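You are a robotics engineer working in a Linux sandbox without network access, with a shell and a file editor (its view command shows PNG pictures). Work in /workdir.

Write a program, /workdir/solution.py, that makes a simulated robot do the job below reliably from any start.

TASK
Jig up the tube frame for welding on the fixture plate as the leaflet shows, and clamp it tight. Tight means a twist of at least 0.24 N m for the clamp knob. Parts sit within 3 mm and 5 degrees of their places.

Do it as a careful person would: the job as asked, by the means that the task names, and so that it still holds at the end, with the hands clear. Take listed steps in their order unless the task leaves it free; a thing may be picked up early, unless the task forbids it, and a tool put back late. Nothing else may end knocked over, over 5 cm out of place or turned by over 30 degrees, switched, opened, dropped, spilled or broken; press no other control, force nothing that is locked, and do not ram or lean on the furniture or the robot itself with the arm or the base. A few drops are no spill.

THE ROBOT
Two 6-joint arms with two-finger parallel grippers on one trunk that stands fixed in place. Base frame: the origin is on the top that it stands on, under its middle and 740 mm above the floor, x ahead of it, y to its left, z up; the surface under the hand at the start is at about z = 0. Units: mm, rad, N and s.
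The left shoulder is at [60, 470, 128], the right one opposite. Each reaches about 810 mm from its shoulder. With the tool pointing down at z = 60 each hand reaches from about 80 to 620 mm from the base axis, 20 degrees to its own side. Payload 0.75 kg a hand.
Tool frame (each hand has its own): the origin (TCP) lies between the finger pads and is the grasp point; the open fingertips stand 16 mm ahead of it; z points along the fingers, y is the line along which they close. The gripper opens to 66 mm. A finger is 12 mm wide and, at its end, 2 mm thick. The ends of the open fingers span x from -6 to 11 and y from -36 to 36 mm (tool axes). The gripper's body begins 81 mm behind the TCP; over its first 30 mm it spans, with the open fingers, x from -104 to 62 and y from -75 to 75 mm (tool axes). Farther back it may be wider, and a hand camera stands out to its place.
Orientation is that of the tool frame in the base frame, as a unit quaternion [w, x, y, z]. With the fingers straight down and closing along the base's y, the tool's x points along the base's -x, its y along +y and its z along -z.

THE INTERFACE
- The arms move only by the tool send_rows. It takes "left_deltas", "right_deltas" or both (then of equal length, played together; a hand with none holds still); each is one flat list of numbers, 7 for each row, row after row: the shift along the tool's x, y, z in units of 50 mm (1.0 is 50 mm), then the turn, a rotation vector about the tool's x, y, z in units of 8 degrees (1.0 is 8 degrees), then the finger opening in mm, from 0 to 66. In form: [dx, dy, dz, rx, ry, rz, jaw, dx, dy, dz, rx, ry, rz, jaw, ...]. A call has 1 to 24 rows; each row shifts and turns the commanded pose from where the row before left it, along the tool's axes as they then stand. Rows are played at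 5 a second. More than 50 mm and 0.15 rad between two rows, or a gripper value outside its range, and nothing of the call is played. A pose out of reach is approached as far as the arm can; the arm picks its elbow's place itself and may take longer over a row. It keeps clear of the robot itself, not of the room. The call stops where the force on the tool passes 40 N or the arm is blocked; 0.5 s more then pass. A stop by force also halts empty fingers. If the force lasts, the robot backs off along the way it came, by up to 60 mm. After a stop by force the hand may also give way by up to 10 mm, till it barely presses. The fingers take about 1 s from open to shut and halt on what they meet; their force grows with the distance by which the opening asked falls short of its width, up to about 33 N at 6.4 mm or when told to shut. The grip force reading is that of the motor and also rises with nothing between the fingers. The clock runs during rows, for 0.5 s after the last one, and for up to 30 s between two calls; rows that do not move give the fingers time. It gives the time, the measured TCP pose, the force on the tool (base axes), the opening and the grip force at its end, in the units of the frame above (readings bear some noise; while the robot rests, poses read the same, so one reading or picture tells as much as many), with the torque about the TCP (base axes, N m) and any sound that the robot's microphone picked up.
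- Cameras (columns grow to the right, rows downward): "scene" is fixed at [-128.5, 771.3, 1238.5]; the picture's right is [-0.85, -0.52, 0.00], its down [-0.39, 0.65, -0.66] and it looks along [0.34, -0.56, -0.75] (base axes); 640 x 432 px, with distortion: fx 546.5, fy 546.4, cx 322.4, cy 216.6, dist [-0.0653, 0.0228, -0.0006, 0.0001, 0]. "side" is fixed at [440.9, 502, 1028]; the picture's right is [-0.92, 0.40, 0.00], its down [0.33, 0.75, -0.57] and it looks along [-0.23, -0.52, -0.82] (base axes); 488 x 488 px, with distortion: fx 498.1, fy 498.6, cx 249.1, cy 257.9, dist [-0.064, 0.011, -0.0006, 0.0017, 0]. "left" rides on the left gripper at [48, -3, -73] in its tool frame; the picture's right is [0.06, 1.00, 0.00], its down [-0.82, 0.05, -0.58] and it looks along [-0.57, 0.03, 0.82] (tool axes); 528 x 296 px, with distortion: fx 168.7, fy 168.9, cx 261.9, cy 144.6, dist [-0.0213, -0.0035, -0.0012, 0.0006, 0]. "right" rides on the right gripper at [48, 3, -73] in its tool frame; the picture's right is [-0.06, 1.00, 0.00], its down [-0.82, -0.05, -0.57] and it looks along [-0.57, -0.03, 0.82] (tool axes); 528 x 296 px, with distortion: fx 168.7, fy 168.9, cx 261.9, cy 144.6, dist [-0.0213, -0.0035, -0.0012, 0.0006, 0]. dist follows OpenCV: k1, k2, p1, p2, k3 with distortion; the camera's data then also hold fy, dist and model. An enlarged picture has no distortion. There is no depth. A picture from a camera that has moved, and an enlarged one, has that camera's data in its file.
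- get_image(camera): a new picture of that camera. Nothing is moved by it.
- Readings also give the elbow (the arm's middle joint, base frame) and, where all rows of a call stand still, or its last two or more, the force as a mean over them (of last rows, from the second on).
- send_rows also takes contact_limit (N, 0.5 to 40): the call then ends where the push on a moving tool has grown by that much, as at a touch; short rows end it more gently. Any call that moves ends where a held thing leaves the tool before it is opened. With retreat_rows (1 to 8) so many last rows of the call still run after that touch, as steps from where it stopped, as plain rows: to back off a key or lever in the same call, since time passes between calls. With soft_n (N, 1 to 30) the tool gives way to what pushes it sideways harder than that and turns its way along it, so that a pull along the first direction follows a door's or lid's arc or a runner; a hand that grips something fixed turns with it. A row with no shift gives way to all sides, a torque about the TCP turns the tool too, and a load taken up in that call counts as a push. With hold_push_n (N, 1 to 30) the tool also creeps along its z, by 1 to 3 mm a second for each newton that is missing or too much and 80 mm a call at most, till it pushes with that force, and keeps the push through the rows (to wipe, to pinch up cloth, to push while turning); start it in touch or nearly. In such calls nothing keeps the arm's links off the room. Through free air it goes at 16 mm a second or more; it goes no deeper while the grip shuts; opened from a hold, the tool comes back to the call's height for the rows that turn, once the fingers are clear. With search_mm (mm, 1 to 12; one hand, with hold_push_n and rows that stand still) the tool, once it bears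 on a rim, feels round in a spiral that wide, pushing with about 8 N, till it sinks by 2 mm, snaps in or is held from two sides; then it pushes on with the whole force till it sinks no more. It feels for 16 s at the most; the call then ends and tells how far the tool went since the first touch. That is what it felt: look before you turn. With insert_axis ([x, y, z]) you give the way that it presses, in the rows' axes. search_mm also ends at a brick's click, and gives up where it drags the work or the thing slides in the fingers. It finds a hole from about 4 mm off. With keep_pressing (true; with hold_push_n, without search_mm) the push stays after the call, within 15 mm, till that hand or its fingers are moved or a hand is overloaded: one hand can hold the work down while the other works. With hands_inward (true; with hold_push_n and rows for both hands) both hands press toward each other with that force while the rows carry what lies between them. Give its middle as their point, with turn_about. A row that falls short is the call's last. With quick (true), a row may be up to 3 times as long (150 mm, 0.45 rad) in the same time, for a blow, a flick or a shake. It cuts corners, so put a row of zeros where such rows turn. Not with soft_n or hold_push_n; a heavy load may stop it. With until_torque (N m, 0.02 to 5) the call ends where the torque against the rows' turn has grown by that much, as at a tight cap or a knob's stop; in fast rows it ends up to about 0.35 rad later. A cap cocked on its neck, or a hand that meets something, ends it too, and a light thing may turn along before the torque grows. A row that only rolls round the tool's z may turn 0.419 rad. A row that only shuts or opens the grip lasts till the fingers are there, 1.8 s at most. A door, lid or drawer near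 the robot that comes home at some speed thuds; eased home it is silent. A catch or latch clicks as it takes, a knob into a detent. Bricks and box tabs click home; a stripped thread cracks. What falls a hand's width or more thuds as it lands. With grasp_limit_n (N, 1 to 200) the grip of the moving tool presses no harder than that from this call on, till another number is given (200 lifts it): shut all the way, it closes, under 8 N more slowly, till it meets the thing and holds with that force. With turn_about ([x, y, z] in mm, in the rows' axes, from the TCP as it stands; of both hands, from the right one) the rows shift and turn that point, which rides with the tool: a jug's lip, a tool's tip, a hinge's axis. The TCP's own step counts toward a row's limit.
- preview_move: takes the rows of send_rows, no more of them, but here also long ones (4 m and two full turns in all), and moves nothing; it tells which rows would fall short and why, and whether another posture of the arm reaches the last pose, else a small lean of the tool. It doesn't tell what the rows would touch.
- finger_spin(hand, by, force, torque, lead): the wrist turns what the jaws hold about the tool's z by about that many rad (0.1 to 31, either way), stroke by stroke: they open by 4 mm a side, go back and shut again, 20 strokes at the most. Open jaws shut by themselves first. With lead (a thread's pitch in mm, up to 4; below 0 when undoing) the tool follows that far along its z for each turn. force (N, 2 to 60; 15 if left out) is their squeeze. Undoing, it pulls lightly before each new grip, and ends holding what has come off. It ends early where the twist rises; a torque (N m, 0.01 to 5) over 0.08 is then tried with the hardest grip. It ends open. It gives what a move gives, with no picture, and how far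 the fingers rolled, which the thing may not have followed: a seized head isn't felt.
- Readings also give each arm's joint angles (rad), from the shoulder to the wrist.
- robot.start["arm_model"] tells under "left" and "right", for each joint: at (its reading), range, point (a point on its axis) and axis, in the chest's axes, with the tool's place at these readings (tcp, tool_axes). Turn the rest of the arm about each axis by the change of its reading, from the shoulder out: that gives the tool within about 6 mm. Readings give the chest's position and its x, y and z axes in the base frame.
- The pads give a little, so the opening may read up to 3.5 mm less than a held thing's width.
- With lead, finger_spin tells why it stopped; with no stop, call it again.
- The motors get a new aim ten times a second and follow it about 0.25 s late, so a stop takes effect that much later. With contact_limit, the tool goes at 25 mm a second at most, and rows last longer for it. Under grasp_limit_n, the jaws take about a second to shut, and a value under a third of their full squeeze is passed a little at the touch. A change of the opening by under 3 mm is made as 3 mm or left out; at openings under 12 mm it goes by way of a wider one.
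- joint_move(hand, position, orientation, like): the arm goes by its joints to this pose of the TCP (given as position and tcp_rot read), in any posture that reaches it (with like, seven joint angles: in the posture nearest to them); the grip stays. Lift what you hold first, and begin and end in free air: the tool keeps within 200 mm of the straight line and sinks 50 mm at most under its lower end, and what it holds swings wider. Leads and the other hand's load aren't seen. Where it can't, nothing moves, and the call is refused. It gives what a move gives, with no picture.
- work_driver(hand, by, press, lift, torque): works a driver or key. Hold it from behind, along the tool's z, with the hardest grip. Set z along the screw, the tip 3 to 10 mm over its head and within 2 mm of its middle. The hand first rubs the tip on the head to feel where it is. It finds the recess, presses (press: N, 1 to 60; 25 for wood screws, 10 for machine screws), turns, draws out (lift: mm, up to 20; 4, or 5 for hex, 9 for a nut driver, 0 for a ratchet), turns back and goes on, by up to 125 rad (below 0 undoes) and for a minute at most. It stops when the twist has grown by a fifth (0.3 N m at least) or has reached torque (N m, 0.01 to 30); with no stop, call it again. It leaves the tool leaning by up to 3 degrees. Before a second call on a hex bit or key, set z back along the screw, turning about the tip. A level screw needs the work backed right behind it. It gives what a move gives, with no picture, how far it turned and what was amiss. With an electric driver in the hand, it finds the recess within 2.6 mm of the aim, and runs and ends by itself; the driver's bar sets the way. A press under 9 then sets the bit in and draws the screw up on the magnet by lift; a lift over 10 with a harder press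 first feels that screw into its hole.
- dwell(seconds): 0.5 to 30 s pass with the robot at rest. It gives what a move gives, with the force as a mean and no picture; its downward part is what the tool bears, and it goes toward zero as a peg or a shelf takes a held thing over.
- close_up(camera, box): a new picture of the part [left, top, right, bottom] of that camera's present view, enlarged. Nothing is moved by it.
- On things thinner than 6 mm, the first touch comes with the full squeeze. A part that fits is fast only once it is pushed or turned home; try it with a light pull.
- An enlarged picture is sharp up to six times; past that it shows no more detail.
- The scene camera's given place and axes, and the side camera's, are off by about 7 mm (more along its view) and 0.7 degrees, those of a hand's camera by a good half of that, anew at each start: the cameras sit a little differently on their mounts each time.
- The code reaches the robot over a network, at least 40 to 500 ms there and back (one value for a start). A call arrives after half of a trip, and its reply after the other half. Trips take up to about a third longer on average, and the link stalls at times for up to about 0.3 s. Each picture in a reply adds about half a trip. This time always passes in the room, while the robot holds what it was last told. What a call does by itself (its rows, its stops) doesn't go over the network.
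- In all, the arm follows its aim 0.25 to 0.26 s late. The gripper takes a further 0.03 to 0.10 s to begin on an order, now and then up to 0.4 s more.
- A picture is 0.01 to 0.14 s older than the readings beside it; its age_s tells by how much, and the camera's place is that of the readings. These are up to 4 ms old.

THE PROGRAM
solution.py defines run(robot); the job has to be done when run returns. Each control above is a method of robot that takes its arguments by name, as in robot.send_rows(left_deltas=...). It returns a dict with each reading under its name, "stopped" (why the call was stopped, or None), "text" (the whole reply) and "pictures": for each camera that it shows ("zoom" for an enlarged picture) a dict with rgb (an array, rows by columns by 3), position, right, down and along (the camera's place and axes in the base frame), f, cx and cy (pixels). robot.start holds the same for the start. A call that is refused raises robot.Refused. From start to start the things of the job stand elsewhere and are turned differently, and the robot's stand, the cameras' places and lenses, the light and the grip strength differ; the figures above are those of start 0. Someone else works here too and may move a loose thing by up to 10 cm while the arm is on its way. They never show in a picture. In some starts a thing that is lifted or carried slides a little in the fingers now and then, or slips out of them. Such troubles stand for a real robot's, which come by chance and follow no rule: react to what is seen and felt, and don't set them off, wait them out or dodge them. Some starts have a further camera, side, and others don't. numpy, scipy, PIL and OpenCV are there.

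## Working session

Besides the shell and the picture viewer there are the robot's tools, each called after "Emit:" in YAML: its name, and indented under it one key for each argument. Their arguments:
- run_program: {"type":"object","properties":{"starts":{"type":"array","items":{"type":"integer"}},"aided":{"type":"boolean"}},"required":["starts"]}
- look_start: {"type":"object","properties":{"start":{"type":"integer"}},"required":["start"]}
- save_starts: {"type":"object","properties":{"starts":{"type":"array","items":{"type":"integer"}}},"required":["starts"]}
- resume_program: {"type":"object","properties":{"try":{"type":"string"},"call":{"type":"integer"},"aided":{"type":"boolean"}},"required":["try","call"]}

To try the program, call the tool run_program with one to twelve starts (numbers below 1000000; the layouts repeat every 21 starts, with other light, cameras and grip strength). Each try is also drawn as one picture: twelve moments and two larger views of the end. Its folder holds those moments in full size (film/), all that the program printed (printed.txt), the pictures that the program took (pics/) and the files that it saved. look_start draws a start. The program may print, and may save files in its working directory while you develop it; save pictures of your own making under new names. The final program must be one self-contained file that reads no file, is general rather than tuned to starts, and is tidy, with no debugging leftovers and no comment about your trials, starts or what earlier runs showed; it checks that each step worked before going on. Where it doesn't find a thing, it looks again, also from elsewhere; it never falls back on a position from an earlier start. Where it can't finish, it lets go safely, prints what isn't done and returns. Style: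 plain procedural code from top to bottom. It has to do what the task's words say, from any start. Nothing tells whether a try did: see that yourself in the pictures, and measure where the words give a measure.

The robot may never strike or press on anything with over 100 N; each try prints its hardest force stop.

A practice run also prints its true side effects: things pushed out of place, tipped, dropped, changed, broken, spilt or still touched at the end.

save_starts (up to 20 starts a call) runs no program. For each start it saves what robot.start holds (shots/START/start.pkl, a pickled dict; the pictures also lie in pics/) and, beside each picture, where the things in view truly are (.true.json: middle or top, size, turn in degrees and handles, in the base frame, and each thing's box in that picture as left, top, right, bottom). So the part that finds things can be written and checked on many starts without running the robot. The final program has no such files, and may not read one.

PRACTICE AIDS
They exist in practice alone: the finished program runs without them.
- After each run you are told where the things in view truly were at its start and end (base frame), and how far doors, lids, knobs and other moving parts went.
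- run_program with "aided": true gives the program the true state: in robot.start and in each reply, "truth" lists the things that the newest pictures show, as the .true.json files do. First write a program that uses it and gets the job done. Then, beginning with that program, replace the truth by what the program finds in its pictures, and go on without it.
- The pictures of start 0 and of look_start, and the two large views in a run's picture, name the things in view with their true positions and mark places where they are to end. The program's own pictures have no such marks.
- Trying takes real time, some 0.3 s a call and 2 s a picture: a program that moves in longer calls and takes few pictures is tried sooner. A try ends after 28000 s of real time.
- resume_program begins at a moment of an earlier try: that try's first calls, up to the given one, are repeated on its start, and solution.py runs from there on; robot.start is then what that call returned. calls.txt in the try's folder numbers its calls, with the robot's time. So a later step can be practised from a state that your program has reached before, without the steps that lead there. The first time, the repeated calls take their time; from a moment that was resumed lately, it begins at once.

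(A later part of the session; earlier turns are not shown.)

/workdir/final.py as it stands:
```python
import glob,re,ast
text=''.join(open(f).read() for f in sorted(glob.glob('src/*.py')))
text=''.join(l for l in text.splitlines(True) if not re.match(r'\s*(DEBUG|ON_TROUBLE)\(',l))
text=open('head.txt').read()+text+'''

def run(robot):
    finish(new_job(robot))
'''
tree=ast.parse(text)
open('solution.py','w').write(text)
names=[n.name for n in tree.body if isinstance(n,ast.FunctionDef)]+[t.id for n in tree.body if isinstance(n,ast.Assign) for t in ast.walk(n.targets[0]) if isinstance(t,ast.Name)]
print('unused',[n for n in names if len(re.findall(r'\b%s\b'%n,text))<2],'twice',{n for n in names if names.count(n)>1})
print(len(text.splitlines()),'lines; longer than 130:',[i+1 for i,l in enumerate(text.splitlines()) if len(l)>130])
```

```bash
cd /workdir && python3 final.py && cat src/a_base.py src/d_calib.py
```

```text
unused ['run'] twice set()
1949 lines; longer than 130: []
import itertools
from types import SimpleNamespace

import cv2
import numpy as np
from scipy import ndimage
from scipy.optimize import least_squares
from scipy.spatial import ConvexHull
from scipy.spatial.transform import Rotation


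# ---------------------------------------------------------------- poses

DOWN = np.diag([-1.0, 1.0, -1.0, 1.0])


def pose(rotation, position):
    matrix = np.eye(4)
    matrix[:3, :3], matrix[:3, 3] = rotation, position
    return matrix


def shift(x=0.0, y=0.0, z=0.0):
    return pose(np.eye(3), (x, y, z))


def rotation_of(vector):
    return cv2.Rodrigues(np.asarray(vector, float))[0]


def vector_of(rotation):
    """The rotation vector of a rotation of less than half a turn."""
    skew = np.array([rotation[2, 1] - rotation[1, 2], rotation[0, 2] - rotation[2, 0],
                     rotation[1, 0] - rotation[0, 1]]) / 2
    sine = np.linalg.norm(skew)
    angle = np.arctan2(sine, (np.trace(rotation[:3, :3]) - 1) / 2)
    return skew if sine < 1e-9 else skew * angle / sine


def turn(x=0.0, y=0.0, z=0.0):
    """A pose that only turns, by a rotation vector in degrees."""
    return pose(rotation_of(np.radians([x, y, z])), 0)


def nudge(six):
    return pose(rotation_of(six[3:]), six[:3])


def six_of(matrix):
    return np.r_[matrix[:3, 3], vector_of(matrix)]


def inverse(matrix):
    return pose(matrix[:3, :3].T, -matrix[:3, :3].T @ matrix[:3, 3])


def carry(matrix, points):
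    return np.asarray(points, float) @ matrix[:3, :3].T + matrix[:3, 3]


def heading(matrix):
    return np.degrees(np.arctan2(matrix[1, 0], matrix[0, 0]))


def facing(tool):
    return heading(tool @ DOWN)


def upright(matrix):
    return matrix[2, 2] > np.cos(np.radians(4))


def wrap(degrees, period=360):
    return (degrees + period / 2) % period - period / 2


def squared_up(rotation):
    left, _, right = np.linalg.svd(rotation)
    return left @ right


def hand_pose(position, yaw=0.0, pitch=0.0, roll=0.0):
    """The tool pointing down; a positive pitch leans its top away from the camera's side."""
    return shift(*position) @ turn(z=yaw) @ turn(y=pitch) @ turn(x=roll) @ DOWN


# ---------------------------------------------------------------- the arms

JOINTS = [0, 1, 3, 4, 5, 6]
LOWEST, HIGHEST = np.array([-1.5, -1.78, 0.3, -3, 0.3, -2.95]), np.array([1.315, 1.18, 3, 3, 2.15, 2.95])
# What a plan leaves unused of each joint's range (rad), and of the room between the arm and the wall (mm).
SPARE = np.array([0.01, 0.05, 0.3, 0.05, 0.05, 0.1, 8])
OPEN = 66.0
# How far each joint stays off its command (rad): by friction after it has turned down (first row) and up (second row),
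# and by the arm's weight.
LAG = np.outer([1, -1], [2.4, 15.0, 7.7, 1.5, 3.0, 2.1]) / 1000
DROOP = np.array([0.0, 12.6, 8.3, 10.0, 0.0, 0.0]) / 1000
HOME = {"left": hand_pose((300, 440, 240)), "right": hand_pose((300, -400, 240))}

# What is calibrated for each arm, with the spread expected of it.
OFFSETS, SAG, MOUNT, STAND = slice(0, 6), slice(6, 12), slice(12, 18), slice(18, 22)
CALIBRATION_SPREAD = np.r_[np.radians([0.001, 1, 1, 3, 3, 3]), np.radians([0.001, 0.5, 0.5, 0.5, 0.5, 0.001]),
                           3, 3, 5, np.radians([0.3, 0.3, 0.3]), 40, 40, 4, 0.1]


class Trouble(Exception):
    """A step that could not be done."""


def make_arm(robot, name):
    model = robot.start["arm_model"][name]
    chest = np.array(robot.start["chest position"]) * [0, 0, 1]
    axes = np.array(model["axis"])[JOINTS]
    arm = SimpleNamespace(
        robot=robot, name=name, rest=np.array(model["at"])[JOINTS],
        points=np.array(model["point"])[JOINTS] + chest,
        axes=axes / np.linalg.norm(axes, axis=1)[:, None],
        tool=pose(squared_up(np.array(model["tool_axes"]).T), np.array(model["tcp"]) + chest),
        calibration=np.zeros(22), sightings=[], greys=np.zeros((0, 3)),
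        jaw=OPEN, held=None, trim=np.eye(4), lag=LAG.copy(), wall=shift(y=-700))
    take_reading(arm, robot.start)
    arm.aim = arm.read
    arm.lens = view_of(robot.start["pictures"][name])
    arm.mount = inverse(arm.read) @ arm.lens.pose
    return arm


def chain(arm, angles):
    """The tool's pose at these joint angles, and how each joint moves it."""
    matrix, points, axes = np.eye(4), [], []
    for point, axis, angle in zip(arm.points, arm.axes, angles - arm.rest):
        points.append(carry(matrix, point))
        axes.append(matrix[:3, :3] @ axis)
        rotation = rotation_of(axis * angle)
        matrix = matrix @ pose(rotation, point - rotation @ point)
    matrix = matrix @ arm.tool
    return matrix, np.r_[np.cross(axes, matrix[:3, 3] - np.array(points)).T, np.array(axes).T]


def levers(arm, angles):
    return -chain(arm, angles)[1][2] / 300


def true_tool(arm, angles, calibration=None):
    """Where the tool truly is when the motors read these angles."""
    known = arm.calibration if calibration is None else calibration
    x, y, z, yaw = known[STAND]
    return nudge([x, y, z, 0, 0, yaw]) @ chain(arm, angles + known[OFFSETS] + known[SAG] * levers(arm, angles))[0]


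def miss(goal, actual):
    return np.r_[goal[:3, 3] - actual[:3, 3], vector_of(goal[:3, :3] @ actual[:3, :3].T)]


def from_wall(arm, points):
    return carry(inverse(arm.wall), points)[..., 1]


def angles_for(arm, goal, spare=SPARE):
    """Joint angles that bring the tool to a pose with so much to spare of each joint's range,
    or None where it is out of reach or the arm meets the wall."""
    side = 1 if arm.name == "right" else -1
    wrist = carry(goal, [0, 0, -200])
    bearing = np.arctan2(*(wrist - arm.points[1])[1::-1])
    angles = np.array([side * bearing, 0, 1.7, 0, 1.4, side * (bearing - np.radians(facing(goal)))])
    for _ in range(40):
        error = miss(goal, arm.trim @ true_tool(arm, angles))
        if np.abs(error * [1, 1, 1, 200, 200, 200]).max() < 0.01:
            knee = arm.points[1] + carry(turn(z=side * np.degrees(angles[0])), [300 * np.sin(angles[1]) - 15, -58, 0])
            left_over = np.r_[np.minimum(angles - LOWEST, HIGHEST - angles), min(from_wall(arm, [knee, wrist]) - [3, 50])]
            return angles if (left_over > spare).all() else None
        step = np.linalg.lstsq(chain(arm, angles)[1], error, rcond=None)[0]
        angles = angles + step / max(1, np.abs(step).max() / 0.3)
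    return None


def within_reach(arm, goal):
    """The pose, drawn away from the shoulder or toward the arm's home as far as it takes to be reached."""
    ways = [goal[:2, 3] - arm.points[1][:2], miss(HOME[arm.name], goal)[:2]]
    for distance, way in itertools.product(range(0, 200, 10), ways):
        drawn = shift(*way * distance / (np.linalg.norm(way) + 1e-6)) @ goal
        if angles_for(arm, drawn) is not None:
            return drawn
    raise Trouble("a pose is out of the %s arm's reach" % arm.name)


def take_reading(arm, reply):
    """Keep a reply's readings; the joint angles are sharpened with the finer reading of the tool."""
    arm.read = pose(Rotation.from_quat(np.roll(reply[arm.name + "_tcp_rot"], -1)).as_matrix(), reply[arm.name + "_position"])
    angles = np.array(reply[arm.name + "_joint angles"])[JOINTS]
    matrix, jacobian = chain(arm, angles)
    weight = np.array([10, 10, 10, 1200, 1200, 1200])
    arm.angles = angles + np.linalg.lstsq(np.r_[jacobian * weight[:, None], np.eye(6) * 2000],
                                          np.r_[miss(arm.read, matrix) * weight, np.zeros(6)], rcond=None)[0]
    arm.gap = reply[arm.name + "_finger_gap"]
    arm.push, arm.twist = reply[arm.name + "_force"][2], reply[arm.name + "_moment"][2]


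def anchor(arm):
    """Give the arm its commanded pose outright, since rows only say how it changes."""
    quaternion = np.roll(Rotation.from_matrix(arm.aim[:3, :3]).as_quat(), 1)
    DEBUG("anchor", "from", miss(arm.read, arm.aim) * [1, 1, 1, 1000, 1000, 1000])
    try:
        take_reading(arm, arm.robot.joint_move(hand=arm.name, position=arm.aim[:3, 3].tolist(), orientation=quaternion.tolist(),
                                               like=np.insert(arm.angles, 2, 0).tolist()))
    except arm.robot.Refused:
        print("The %s arm goes on from its measured pose." % arm.name)
    DEBUG("anchor", "to", miss(arm.read, arm.aim) * [1, 1, 1, 1000, 1000, 1000])


def where(arm):
    return arm.trim @ true_tool(arm, arm.angles)


def between(first, second, share):
    """A pose on the straight way between two; the wrist never turns through its stop."""
    turned = (1 - share) * vector_of(first @ DOWN) + share * vector_of(second @ DOWN)
    return pose(rotation_of(turned), (1 - share) * first[:3, 3] + share * second[:3, 3]) @ DOWN


def rows_for(arm, aims):
    """The rows that lead from the present command through these commanded poses, as an argument of a call."""
    steps = [six_of(inverse(before) @ aim) for before, aim in zip([arm.aim] + aims, aims)]
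    rows = [(*step[:3] / 50, *np.degrees(step[3:]) / 8, arm.jaw) for step in steps]
    return {arm.name + "_deltas": np.ravel(rows).tolist()}


def play(arm, aims, jaw=None, **options):
    """Send commanded poses, one to a row. Gives the last reply."""
    arm.jaw = arm.jaw if jaw is None else float(jaw)
    for first in range(0, len(aims), 24):
        batch = aims[first:first + 24]
        reply = arm.robot.send_rows(**rows_for(arm, batch), **options)
        arm.aim = batch[-1]
        take_reading(arm, reply)
        if reply["stopped"]:
            arm.aim = arm.read
        elif "out of reach" in reply["text"]:
            arm.aim = arm.read
            anchor(arm)
            raise Trouble("the %s arm fell short of a pose" % arm.name)
        if arm.held and arm.gap < 0.65 * span(arm.held.kind, inverse(arm.grip)) - 1.5:
            part, arm.held = arm.held, None
            part.pose = held_pose(arm)
            raise Trouble("the %s slipped out of the fingers" % part.kind)
        if reply["stopped"]:
            if "the torque grew" in reply["stopped"]:
                break
            raise Trouble(reply["stopped"])
    return reply


def steps_to(first, second, pace):
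    distance = np.linalg.norm(second[:3, 3] - first[:3, 3])
    angle = np.linalg.norm(vector_of(second @ DOWN) - vector_of(first @ DOWN))
    count = int(max(1, np.ceil(distance / pace), np.ceil(angle / min(0.14, pace / 160))))
    return [between(first, second, (k + 1) / count) for k in range(count)]


def command_for(arm, angles, way):
    """The command that brings each joint to its angle against its friction, coming the given way (-1 to 1)."""
    lag = (arm.lag[0] * (1 - way) + arm.lag[1] * (1 + way)) / 2 + DROOP * levers(arm, angles)
    return chain(arm, angles - lag)[0]


def way_of(start, angles):
    return np.clip((angles - start) / 0.0007, -1, 1)


def clear_of_body(arm, goal, margin):
    """Whether the robot finds that the hand keeps off its own trunk and shoulder as it comes down to this pose."""
    inward = min((post - carry(goal, [0, 0, -100])[:2] for post in (arm.points[0][:2], np.zeros(2))), key=np.linalg.norm)
    if np.linalg.norm(inward) > 230:
        return True
    above, angles = [angles_for(arm, shift(z=z) @ goal, -np.inf) for z in (15, 0)]
    aim = shift(*inward * margin / np.linalg.norm(inward)) @ command_for(arm, angles, way_of(above, angles))
    aims = [hand_pose(HOME[arm.name][:3, 3], yaw) for yaw in (facing(arm.aim) / 2, facing(aim) / 2)] + [shift(z=60) @ aim, aim]
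    text = arm.robot.preview_move(**rows_for(arm, aims))["text"]
    DEBUG("preview", arm.name, goal[:3, 3], "%.0f" % facing(goal), "%.1f" % margin, text[:300].replace("\n", " "))
    return "no clear posture" not in text and "row 4: the arm would meet" not in text


def move(arm, *goals, pace=40, jaw=None, rest=1, learn=True):
    """Go through true poses along straight lines, leading each joint by what its friction holds back.
    A stretched arm goes slowly, since its own friction then reads as a large force."""
    aims, angles = [arm.aim], arm.angles
    for goal in goals:
        start, angles = angles, angles_for(arm, goal, 0)
        if angles is None:
            raise Trouble("a pose is out of the %s arm's reach" % arm.name)
        way = way_of(start, angles)
        if pace < 20:
            aims += steps_to(aims[-1], command_for(arm, start, way), 40)
        stretched = min(start[2], angles[2]) < 0.8
        aims += steps_to(aims[-1], command_for(arm, angles, way), min(pace, 15) if stretched else pace)
        aims += aims[-1:] * (rest if goal is goals[-1] else 1)
    reply = play(arm, aims[1:], jaw)
    if learn and rest:
        for row, sign in enumerate((-1, 1)):
            arm.lag[row] += (way == sign) * 0.4 * (arm.angles - angles)
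        arm.lag = np.clip(arm.lag, LAG - 0.018, LAG + 0.018)
    return reply


# ---------------------------------------------------------------- finding the plate and calibrating the arms

BENCH_CORNER, BENCH_SIZE = np.array([40.0, -640.0]), np.array([560.0, 940.0])


def spot_plate(view):
    """The plate's pose from its grid of holes, or None unless all four sides of the grid are seen."""
    top, seen = from_above(view, BENCH_CORNER, BENCH_SIZE, PLATE_TOP, 2)
    grey = np.log(top + 0.004).mean(2)
    dark = seen * (ndimage.gaussian_filter(grey, 6) - ndimage.gaussian_filter(grey, 2))
    near = ndimage.gaussian_filter(ndimage.maximum_filter(np.clip(dark, 0.1, 0.4), 5), 1.5)
    best_score = 0
    for yaw, scale in itertools.product(range(-45, 46, 3), (0.92, 0.96, 1, 1.04, 1.08)):
        offsets = np.round(carry(turn(z=yaw), HOLES[~BUSHES])[:, :2] * scale / 2).astype(int)
        score = sum(np.roll(near, -offset, (0, 1)) for offset in offsets)[50:-50, 60:-60]
        if score.max() > best_score:
            middle = np.add(np.unravel_index(score.argmax(), score.shape), (50, 60))
            best_score, cells = score.max(), middle + offsets
            guess = shift(*(BENCH_CORNER + 2 * middle), PLATE_TOP) @ turn(z=yaw)
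    holes, spots = [], []
    for hole, cell in zip(HOLES[~BUSHES], cells):
        patch = dark[max(cell[0] - 6, 0):cell[0] + 7, max(cell[1] - 6, 0):cell[1] + 7]
        if patch.shape == (13, 13) and patch[1:-1, 1:-1].max() >= max(patch.max(), 0.2):
            holes.append(hole)
            spots.append([*(BENCH_CORNER + 2 * (cell - 6 + np.unravel_index(patch.argmax(), patch.shape))), PLATE_TOP])
    if len(holes) < 16:
        return None
    holes, pixels = np.array(holes), project(view, spots)
    fit = least_squares(lambda six: (project(view, carry(guess @ nudge(six), holes)) - pixels).ravel(),
                        np.zeros(6), loss="cauchy", x_scale=[1, 1, 1, 0.003, 0.003, 0.003])
    holes = holes[np.hypot(*fit.fun.reshape(-1, 2).T) < 2]
    sides = [(holes[:, axis] == end).sum() for axis, end in ((0, -100), (0, 100), (1, -125), (1, 125))]
    return guess @ nudge(fit.x) if min(sides) >= 2 else None


def search_shift(views, kind, start, moves, others):
    """Of the given small moves of a thing, the pose whose edges lie best on those of the views."""
    scores = np.zeros(len(moves))
    for view in views:
        edges = edges_in_view(view, kind, start, others)
        edges = edges[::1 + len(edges) // 200]
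        soft = cv2.GaussianBlur(view.image, (0, 0), 1.3)
        level = np.linalg.norm(cv2.GaussianBlur(view.image, (0, 0), 2.5), axis=2, keepdims=True) + 0.015
        slope_y, slope_x = [slope / level for slope in np.gradient(soft, axis=(0, 1))]
        if len(edges):
            places = inverse(view.pose) @ start @ np.array(moves)
            pixels, ahead = [to_pixels(view, points @ places[:, :3, :3].transpose(0, 2, 1) + places[:, None, :3, 3])
                             for points in (edges[:, :3], edges[:, :3] + 0.1 * edges[:, 3:])]
            along = (ahead - pixels) / (np.linalg.norm(ahead - pixels, axis=2, keepdims=True) + 1e-9)
            across = sample(slope_x, pixels) * along[..., 1:] - sample(slope_y, pixels) * along[..., :1]
            scores += (np.tanh(np.linalg.norm(across, axis=2) / 0.12) * in_frame(view, pixels, 1)).sum(1)
    return start @ moves[scores.argmax()]


def sight_plate(arm, plate, view, start, others=(), doubt=0.0):
    """Fit the plate in a view and keep what that tells about the arm. Gives whether it was seen."""
    if doubt:
        steps = np.arange(-doubt, doubt + 0.1, 1.5)
        start = search_shift([view], "plate", start, [shift(x, y) for x in steps for y in steps], others)
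    reaches = (4, 3, 2, 1.5, 1, 0.7) if doubt else (1.5, 1, 0.7)
    fit = fit_pose([view], "plate", start, np.array([3, 3, 3, 1, 1, 1]) * (3 if doubt else 0.5), others, reaches)
    if fit.count < 40 or fit.share < 0.6:
        return False
    floor = np.diag(np.r_[np.full(3, 0.12), np.radians([0.03] * 3)] ** 2)
    doubts = np.linalg.inv(fit.information + np.eye(6) * 1e-4) + floor
    arm.sightings.append((view.angles, view.read, inverse(view.pose) @ fit.pose, np.linalg.cholesky(np.linalg.inv(doubts)).T))
    between_holes = carry(fit.pose, list(itertools.product(range(-75, 76, 50), range(-100, 101, 50), [0])))
    pixels = project(view, between_holes[visible(view, between_holes, others)])
    greys = np.log(sample(cv2.blur(view.image, (5, 5)), pixels[None])[0] + 0.002)
    arm.greys = np.r_[arm.greys, greys - greys[:, 1:2]]
    recalibrate(arm, plate)
    return True


def recalibrate(arm, plate):
    """Find the joint offsets, sag, camera mount and stand that explain all sightings of the plate."""
    def errors(known):
        rows = [weight @ six_of(inverse(true_tool(arm, angles, known) @ read @ nudge(known[MOUNT]) @ seen) @ plate.pose)
                for angles, read, seen, weight in arm.sightings]
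        return np.concatenate(rows + [known / CALIBRATION_SPREAD])

    arm.calibration = least_squares(errors, arm.calibration, x_scale=CALIBRATION_SPREAD, max_nfev=6).x


# Poses from which each arm sights the plate: the tool's place from the plate's middle, then yaw, pitch and roll.
SIGHTS = {
    "right": [((-45, 0, 130), 0, 0, 0), ((0, 0, 70), 0, 25, 0), ((0, -70, 70), 90, -15, 0), ((70, -70, 70), 90, 20, 0),
              ((-60, 80, 70), -90, 20, 0), ((-60, -60, 70), 0, -25, -20), ((20, 80, 70), 0, 0, 20)],
    "left": [((-20, 170, 150), -90, -15, 0), ((0, 150, 70), -90, -25, 0), ((-50, 150, 70), -20, 0, -20),
             ((30, 170, 70), -140, -10, 15), ((0, 170, 80), -90, 0, 0), ((-70, 140, 70), 10, 10, -25)]}


def find_plate(arm):
    """Look for the plate from above the bench, and from elsewhere if need be."""
    for position in ((220, -215, 280), (160, -200, 280), (280, -200, 260), (220, -130, 250), (220, -300, 280)):
        move(arm, hand_pose(position), rest=2)
        view = look(arm)
        seen = spot_plate(view)
        if seen is not None:
            plate = thing("plate", shift(*seen[:2, 3], PLATE_TOP) @ turn(z=heading(seen)))
            if sight_plate(arm, plate, view, seen, doubt=3):
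                return plate
    raise Trouble("the fixture plate was not found")


def calibrate(arm, plate):
    """Sight the plate from several sides to learn where the arm's tool and camera truly are."""
    for offset, *angles in SIGHTS[arm.name]:
        goal = hand_pose(plate.pose[:3, 3] + offset, *angles)
        if angles_for(arm, goal) is not None:
            move(arm, goal, rest=2)
            if arm.sightings:
                sight_plate(arm, plate, look(arm, (100, 0, 428, 184)), plate.pose, doubt=12)
            else:
                view = look(arm)
                seen = spot_plate(view)
                if seen is not None:
                    sight_plate(arm, plate, view, seen, doubt=3)
    if len(arm.sightings) < 3:
        raise Trouble("the %s arm could not be calibrated on the plate" % arm.name)
    if arm.name == "right":
        x, y, z, yaw = arm.calibration[STAND]
        plate.pose = inverse(nudge([x, y, 0, 0, 0, yaw])) @ plate.pose
        arm.calibration[STAND] = 0, 0, z, 0
```

```bash
cd /workdir && cat src/c_parts.py src/e_spot.py; grep -n "#" src/b_vision.py | head -30; grep -n -i "start\b.*[0-9]\|trial\|run [0-9]\|debug\|open(" solution.py | grep -i "#\|\"\"\"\|debug\|open(" | head
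```

```text
# ---------------------------------------------------------------- the things of the job

PLATE_TOP, RACK_TOP = 32.0, 20.0
HOLES = np.array([(x, y, 0.0) for x in range(-100, 101, 50) for y in range(-125, 126, 50)])
BUSHES = (HOLES[:, 0] == 0) & (np.abs(HOLES[:, 1]) == 75)

FINGER = [solid_of([(x, y, z) for back, front, thick, z in levels for x in (back, front) for y in (0, thick)])
          for levels in ([(-2, 11, 2, 16), (-22, 25, 22, -45)], [(-25, 29, 23, -42), (-25, 29, 26, -85)])]


def lobes(radius, z):
    """An outline of the knob's six-lobed head."""
    angle = (np.arange(48) + 0.5) * np.pi / 24
    points = [np.c_[np.cos(at), np.sin(at), 0 * at] * (radius * (1 + np.cos(6 * at) / 15))[:, None]
              for at in (angle, angle + 0.01)]
    ahead = points[1] - points[0]
    return np.c_[points[0] + [0, 0, z], ahead / np.linalg.norm(ahead, axis=1)[:, None]]


def shape_of(bodies, edges=(), cylinders=()):
    """A thing made of convex bodies, of which the first has the thing's own colour."""
    return SimpleNamespace(solids=[solid_of(body) for body in bodies], skins=[skin_of(body) for body in bodies[:2]],
                           edges=np.concatenate([np.zeros((0, 6)), *edges]), cylinders=cylinders)


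def tube(half_length):
    """Only the edges of a tube's top are used, since its sides mirror the bench."""
    return shape_of([block(half_length, 12, -25, 0)], [rectangle(half_length, 12, 0)])


def bar(half_x, half_y, height, marks, pins=()):
    corners = [segment((x, y, -height), (x, y, 0), 1.5) for x in (-half_x, half_x) for y in (-half_y, half_y)]
    edges = [rectangle(half_x, half_y, z) for z in (0, -height)] + corners + marks + [circle(7.9, -27, x, count=20) for x in pins]
    return shape_of([block(half_x, half_y, -height, 0)] + [drum(7.8, -27, -height, x) for x in pins], edges,
                    [(7.9, -26, -14, x) for x in pins])


# The origin of each thing is the middle of its top, and its x runs along its length.
SHAPES = {
    "plate": shape_of([block(125, 150, -PLATE_TOP, -1.2)],
                      [circle(9.5 if bush else 8.17, 0, x, y, 20) for (x, y, _), bush in zip(HOLES, BUSHES)]),
    "socket": shape_of([block(80, 20, -50, 0)]),
    "sleeve": shape_of([drum(10, -60, -30)]),
    "stop": shape_of([drum(11.9, -20, -1.5), drum(7.8, -33, -20)],
                     [circle(10.5, 0), circle(12, -1.5), circle(12, -20), circle(7.9, -33, count=20)],
                     [(12, -19, -2), (7.9, -33, -21)]),
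    "fence": bar(75, 12, 13, [circle(5, 0, x, count=24) for x in (-50, 50)], (-50, 50)),
    "long tube": tube(112),
    "short tube": tube(62),
    "strap": bar(85, 11, 10, [circle(5.85, z) for z in (0, -10)]),
    "knob": shape_of([np.r_[drum(13.9, -13, 0), drum(16.7, -13, -3)], np.r_[drum(4.6, -64.5, -27), drum(3.2, -67.7, -64)],
                      np.r_[drum(8, -24, -13), drum(10, -27, -24)]]
                     + [carry(turn(z=yaw), np.r_[drum(7, -13, -3, -12.1), drum(7, -13, -3, 12.1)]) for yaw in (0, 60, 120)],
                     [lobes(15.05, 0), lobes(18, -3), lobes(18, -13), circle(10.3, -27), circle(4.7, -64.6), circle(3.3, -67.8)],
                     [(4.85, -63, -30)]),
}


def thing(kind, place, score=1.0):
    return SimpleNamespace(kind=kind, pose=place, score=score, solids=SHAPES[kind].solids)


# ---------------------------------------------------------------- spotting the parts

# Half length, half width and the height of the top where each kind of part is laid out.
SIZES = {"stop": (12, 12, 40), "fence": (75, 12, 33), "long tube": (112, 12.5, 25), "short tube": (62, 12.5, 25),
         "strap": (85, 11, 10), "knob": (18, 18, 75)}
TUBES = ("long tube", "short tube")
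ROUND = ("stop", "knob")


def likeness(colours, white, kind):
    """How well each pixel has the colour of this kind of thing, from 0 to 1."""
    red, green, blue = np.moveaxis(np.log(colours + 0.002) - white, -1, 0)
    warm, yellow = red - green, green - blue
    if kind == "stop":
        margin = np.minimum(yellow - warm - 0.72, 0.9 - warm)
    elif kind == "knob":
        in_glare = np.minimum(warm - 0.9, yellow - warm + 0.3)
        margin = np.maximum(np.minimum(warm - 0.95 + 0.5 * (colours[..., 0] > 0.93), yellow - 1.2), in_glare)
    elif kind == "fence":
        margin = warm - yellow - 0.5
    elif kind == "strap":
        margin = -np.maximum(warm, yellow) - 0.4
    else:
        margin = np.minimum(0.22 + 0.35 * (colours.max(-1) > 0.85) - np.abs(warm), 0.33 - np.abs(yellow))
    return np.clip(0.5 + margin / 0.2, 0, 1)


def template(kind):
    """Points on a part's top, and four groups of points just outside it."""
    length, width, _ = SIZES[kind]
    if kind in ROUND:
        core = np.r_[circle(0.3 * width, 0, count=4), circle(0.72 * width, 0, count=8)]
        return core[:, :3], circle(width + 7, 0, count=24)[:, :3].reshape(4, 6, 3)
    core = np.array([(x, y, 0) for x in np.linspace(5 - length, length - 5, 10) for y in (-5, 5)])
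    sides = [[(x, side * (width + 7), 0) for x in np.linspace(8 - length, length - 8, 6)] for side in (-1, 1)]
    ends = [[(side * (length + 8), y, 0) for y in np.linspace(-5, 5, 6)] for side in (-1, 1)]
    return core, np.array(sides + ends)


def spot(view, kind, middle, reach, others, z=None):
    """Scored poses at which a part of this kind may lie, within reach of a point."""
    length, _, laid_out = SIZES[kind]
    z = laid_out if z is None else z
    corner = np.asarray(middle[:2]) - reach - length - 12
    top, seen = from_above(view, corner, np.full(2, 2 * (reach + length + 12)), z, 2, others)
    like, bright = likeness(top, view.white, kind), np.log(top[..., 1] + 0.002)
    if kind in TUBES and seen.any():
        like *= bright > np.median(bright[seen]) - 1.3
    elif kind in ROUND:
        like = ndimage.grey_closing(like, 7)
    layers = cv2.GaussianBlur(np.dstack([like * seen, bright * seen, seen]).astype(np.float32), (0, 0), 1.2)
    stride = 1 if kind in ROUND else 2
    stands_out = np.maximum(like - cv2.blur(like, (30, 30)), bright - cv2.blur(bright, (30, 30)))
    cells = stride * np.argwhere(((layers[..., 0] > 0.6) & (stands_out > 0.15))[::stride, ::stride])
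    cells = cells[np.linalg.norm(corner + 2 * cells - middle[:2], axis=1) < reach][:30000]
    if not len(cells):
        return []
    core, outside = template(kind)
    yaws = [0] if kind in ROUND else np.arange(-90, 90, 3)
    scores = []
    for yaw in yaws:
        inner, outer = [sample(layers, cells[:, None, ::-1] + carry(turn(z=yaw), points.reshape(-1, 3))[:, 1::-1] / 2)
                        for points in (core, outside)]
        inner, outer = inner.mean(1), outer.reshape(-1, 4, 6, 3)
        colour, shown = inner[:, 0] / (inner[:, 2] + 1e-3), outer[..., 2].mean(2)
        contrast = colour[:, None] - outer[..., 0].mean(2) / (shown + 1e-3)
        if kind in TUBES and z > PLATE_TOP + 10:
            around = np.where(outer[..., 2] > 0.5, outer[..., 1] / (outer[..., 2] + 1e-3), -9).max(2)
            contrast = np.maximum(contrast, 1.5 * ((inner[:, 1] / (inner[:, 2] + 1e-3))[:, None] - around))
        contrast = np.clip(contrast, 0, 1) * shown + 0.3 * (1 - shown)
        scores.append(colour ** 2 * inner[:, 2] * (0.7 * contrast.mean(1) + 0.3 * contrast.min(1)))
    best, score = np.argmax(scores, axis=0), np.max(scores, axis=0)
    return strongest([thing(kind, shift(*(corner + 2 * cells[k]), z) @ turn(z=yaws[best[k]]), score[k])
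                      for k in np.argsort(-score)[:400] if score[k] > 0.3])


def overlap(first, second):
    """Whether two parts, seen from above, take up the same place."""
    points = carry(inverse(second.pose) @ first.pose, template(first.kind)[0])
    return (np.abs(points[:, :2]) < SIZES[second.kind][:2]).all(1).mean() > 0.15


def strongest(things):
    """Of findings that are rivals for one place, the best."""
    kept = []
    for found in sorted(things, key=lambda found: -found.score):
        if not any(alike(found, other) and overlap(found, other) for other in kept):
            kept.append(found)
    return kept


def without(things, part):
    return [other for other in things if other is not part]


def alike(first, second):
    return first.kind == second.kind or first.kind in TUBES and second.kind in TUBES


def shows_colour(view, part, others):
    """How much of a part's top has its colour in this view, or None where most of the top is hidden."""
    points = carry(part.pose, template(part.kind)[0])
    seen = visible(view, points, others)
    if seen.mean() < 0.6:
        return None
    return likeness(sample(view.image, project(view, points[seen])[None]), view.white, part.kind).mean()


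def note(job, view, middle, reach, kinds=tuple(SIZES)):
    """Bring the list of loose parts up to date with what this view shows round a point."""
    screens = job.placed + [job.plate] + [job.astray] * bool(job.astray)
    for part in list(job.loose):
        colour = shows_colour(view, part, screens)
        if colour is not None and np.linalg.norm(part.pose[:2, 3] - view.pose[:2, 3]) < 260 and colour < 0.4:
            job.loose = without(job.loose, part)
    for kind in sorted(kinds, key=lambda kind: -SIZES[kind][2]):
        knobs = [part for part in job.loose if part.kind == "knob" and kind == "stop"]
        found = spot(view, kind, middle, reach, screens + knobs)
        sure = 0.6 if kind in TUBES else 0.5
        job.loose = strongest(job.loose + [part for part in found if part.score > sure and on_bench(job, kind, part.pose[:3, 3])])


def on_bench(job, kind, point):
    x, y = point[:2]
    clear_of_robot = min(np.hypot(x - arm.points[0][0], y - arm.points[0][1]) for arm in (job.left, job.right)) > 140
    return clear_of_robot and 60 < x < 620 and from_wall(job.right, point) > 0 and y < (330 if kind in TUBES else 200)


def rack_under(parts):
    """The rack as an obstacle, taken to reach a little beyond the parts that stand in it, and the sleeves of its knobs."""
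    feet = [carry(part.pose, block(SIZES[part.kind][0] + 8, 22, 0, 1)) * [1, 1, 0]
            for part in parts if part.kind in ROUND + ("fence",)]
    middle = np.median([foot.mean(0) for foot in feet], axis=0) if feet else 0
    corners = [foot + [0, 0, z] for foot in feet if np.linalg.norm(foot.mean(0) - middle) < 200 for z in (0, RACK_TOP - 5)]
    board = [SimpleNamespace(pose=np.eye(4), solids=[solid_of(np.concatenate(corners))])] if corners else []
    return board + [thing("sleeve", part.pose) for part in parts if part.kind == "knob"]


def spot_wall(view):
    """The line on the right where the wood of the bench ends and the wall stands, as a pose whose x runs along it; or None."""
    corner = np.array([240.0, -680.0])
    top, seen = from_above(view, corner, (320, 160), 0, 2)
    yellow = np.minimum(np.log((top[..., 1] + 0.002) / (top[..., 2] + 0.002)) + view.white[2], 0.7)
    rise = ndimage.gaussian_filter(yellow, (4, 1.5), order=(0, 1)) * ndimage.minimum_filter(seen, (17, 11))
    rows = np.flatnonzero(rise.max(1) > 0.03)
    if len(rows) < 20:
        return None
    x, y = (corner + 2 * np.c_[rows, rise[rows].argmax(1)]).T
    slope, offset = least_squares(lambda line: line[0] * (x - 400) + line[1] - y, [0, np.median(y)], loss="cauchy").x
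    return shift(400, offset) @ turn(z=np.clip(np.degrees(slope), -2.5, 2.5))


def vantage(arm, point, yaw, pitch, height):
    """The pose from which the camera sees a strip through this point clear of the fingers, or None."""
    lean = np.radians(pitch)
    camera = shift(*point) @ turn(z=yaw) @ shift(-height * np.tan(np.radians(10) - lean), 0, height)
    goal = camera @ hand_pose((0, 0, 0), 0, pitch) @ shift(*-arm.mount[:3, 3])
    clear_of_wall = from_wall(arm, carry(goal, [(0, 0, 0), (0, 0, -100)])).min() > 85
    return goal if clear_of_wall and angles_for(arm, goal) is not None else None


# The strips of the bench, each with the arm that looks at it and the way its camera faces.
STRIPS = [("right", (470, -170), 0), ("right", (330, -530), 90), ("right", (330, -430), 90), ("right", (290, -10), 90),
          ("left", (300, 70), -90), ("left", (300, 180), -90), ("right", (130, -200), 0),
          ("right", (300, -300), 90), ("right", (300, -150), 90), ("left", (300, 280), -90),
          ("left", (300, 125), -90), ("left", (300, 230), -90), ("left", (400, 120), 0), ("left", (220, 120), 0)]
3:# ---------------------------------------------------------------- pictures
75:# ---------------------------------------------------------------- shapes
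161:# ---------------------------------------------------------------- fitting shapes to pictures
```

```bash
cd /workdir && python3 final.py && cp solution.py final_058.py && rm -rf src_058 && cp -r src src_058 && tail -30 solution.py
```

```text
unused ['run'] twice set()
1949 lines; longer than 130: []


def finish(job):
    """Work on after each mishap; in the end take the hands away and say what is left undone."""
    for _ in range(MISHAPS):
        try:
            work(job)
            break
        except Exception as trouble:
            print("Mishap: %s." % trouble)
            job.shaken = job.shaken or bool(job.astray)
            job.failed, job.trying = [] if job.trying is None else job.failed + [job.trying], None
    for _ in range(3):
        try:
            free_hands(job)
            go_home(job)
            break
        except Exception as trouble:
            print("Mishap while leaving: %s." % trouble)
    undone = ["place a " + step.kind for step in steps_left(job)] + ["tighten a knob" for _ in slack_knobs(job)]
    print("Not done: %s." % ", ".join(undone) if undone else "The frame is jigged up and clamped.")


def new_job(robot):
    return SimpleNamespace(left=make_arm(robot, "left"), right=make_arm(robot, "right"), plate=None,
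                           fixed=[], loose=[], placed=[], astray=None, trying=None, failed=[], shaken=False, ready=False)


def run(robot):
    finish(new_job(robot))
```

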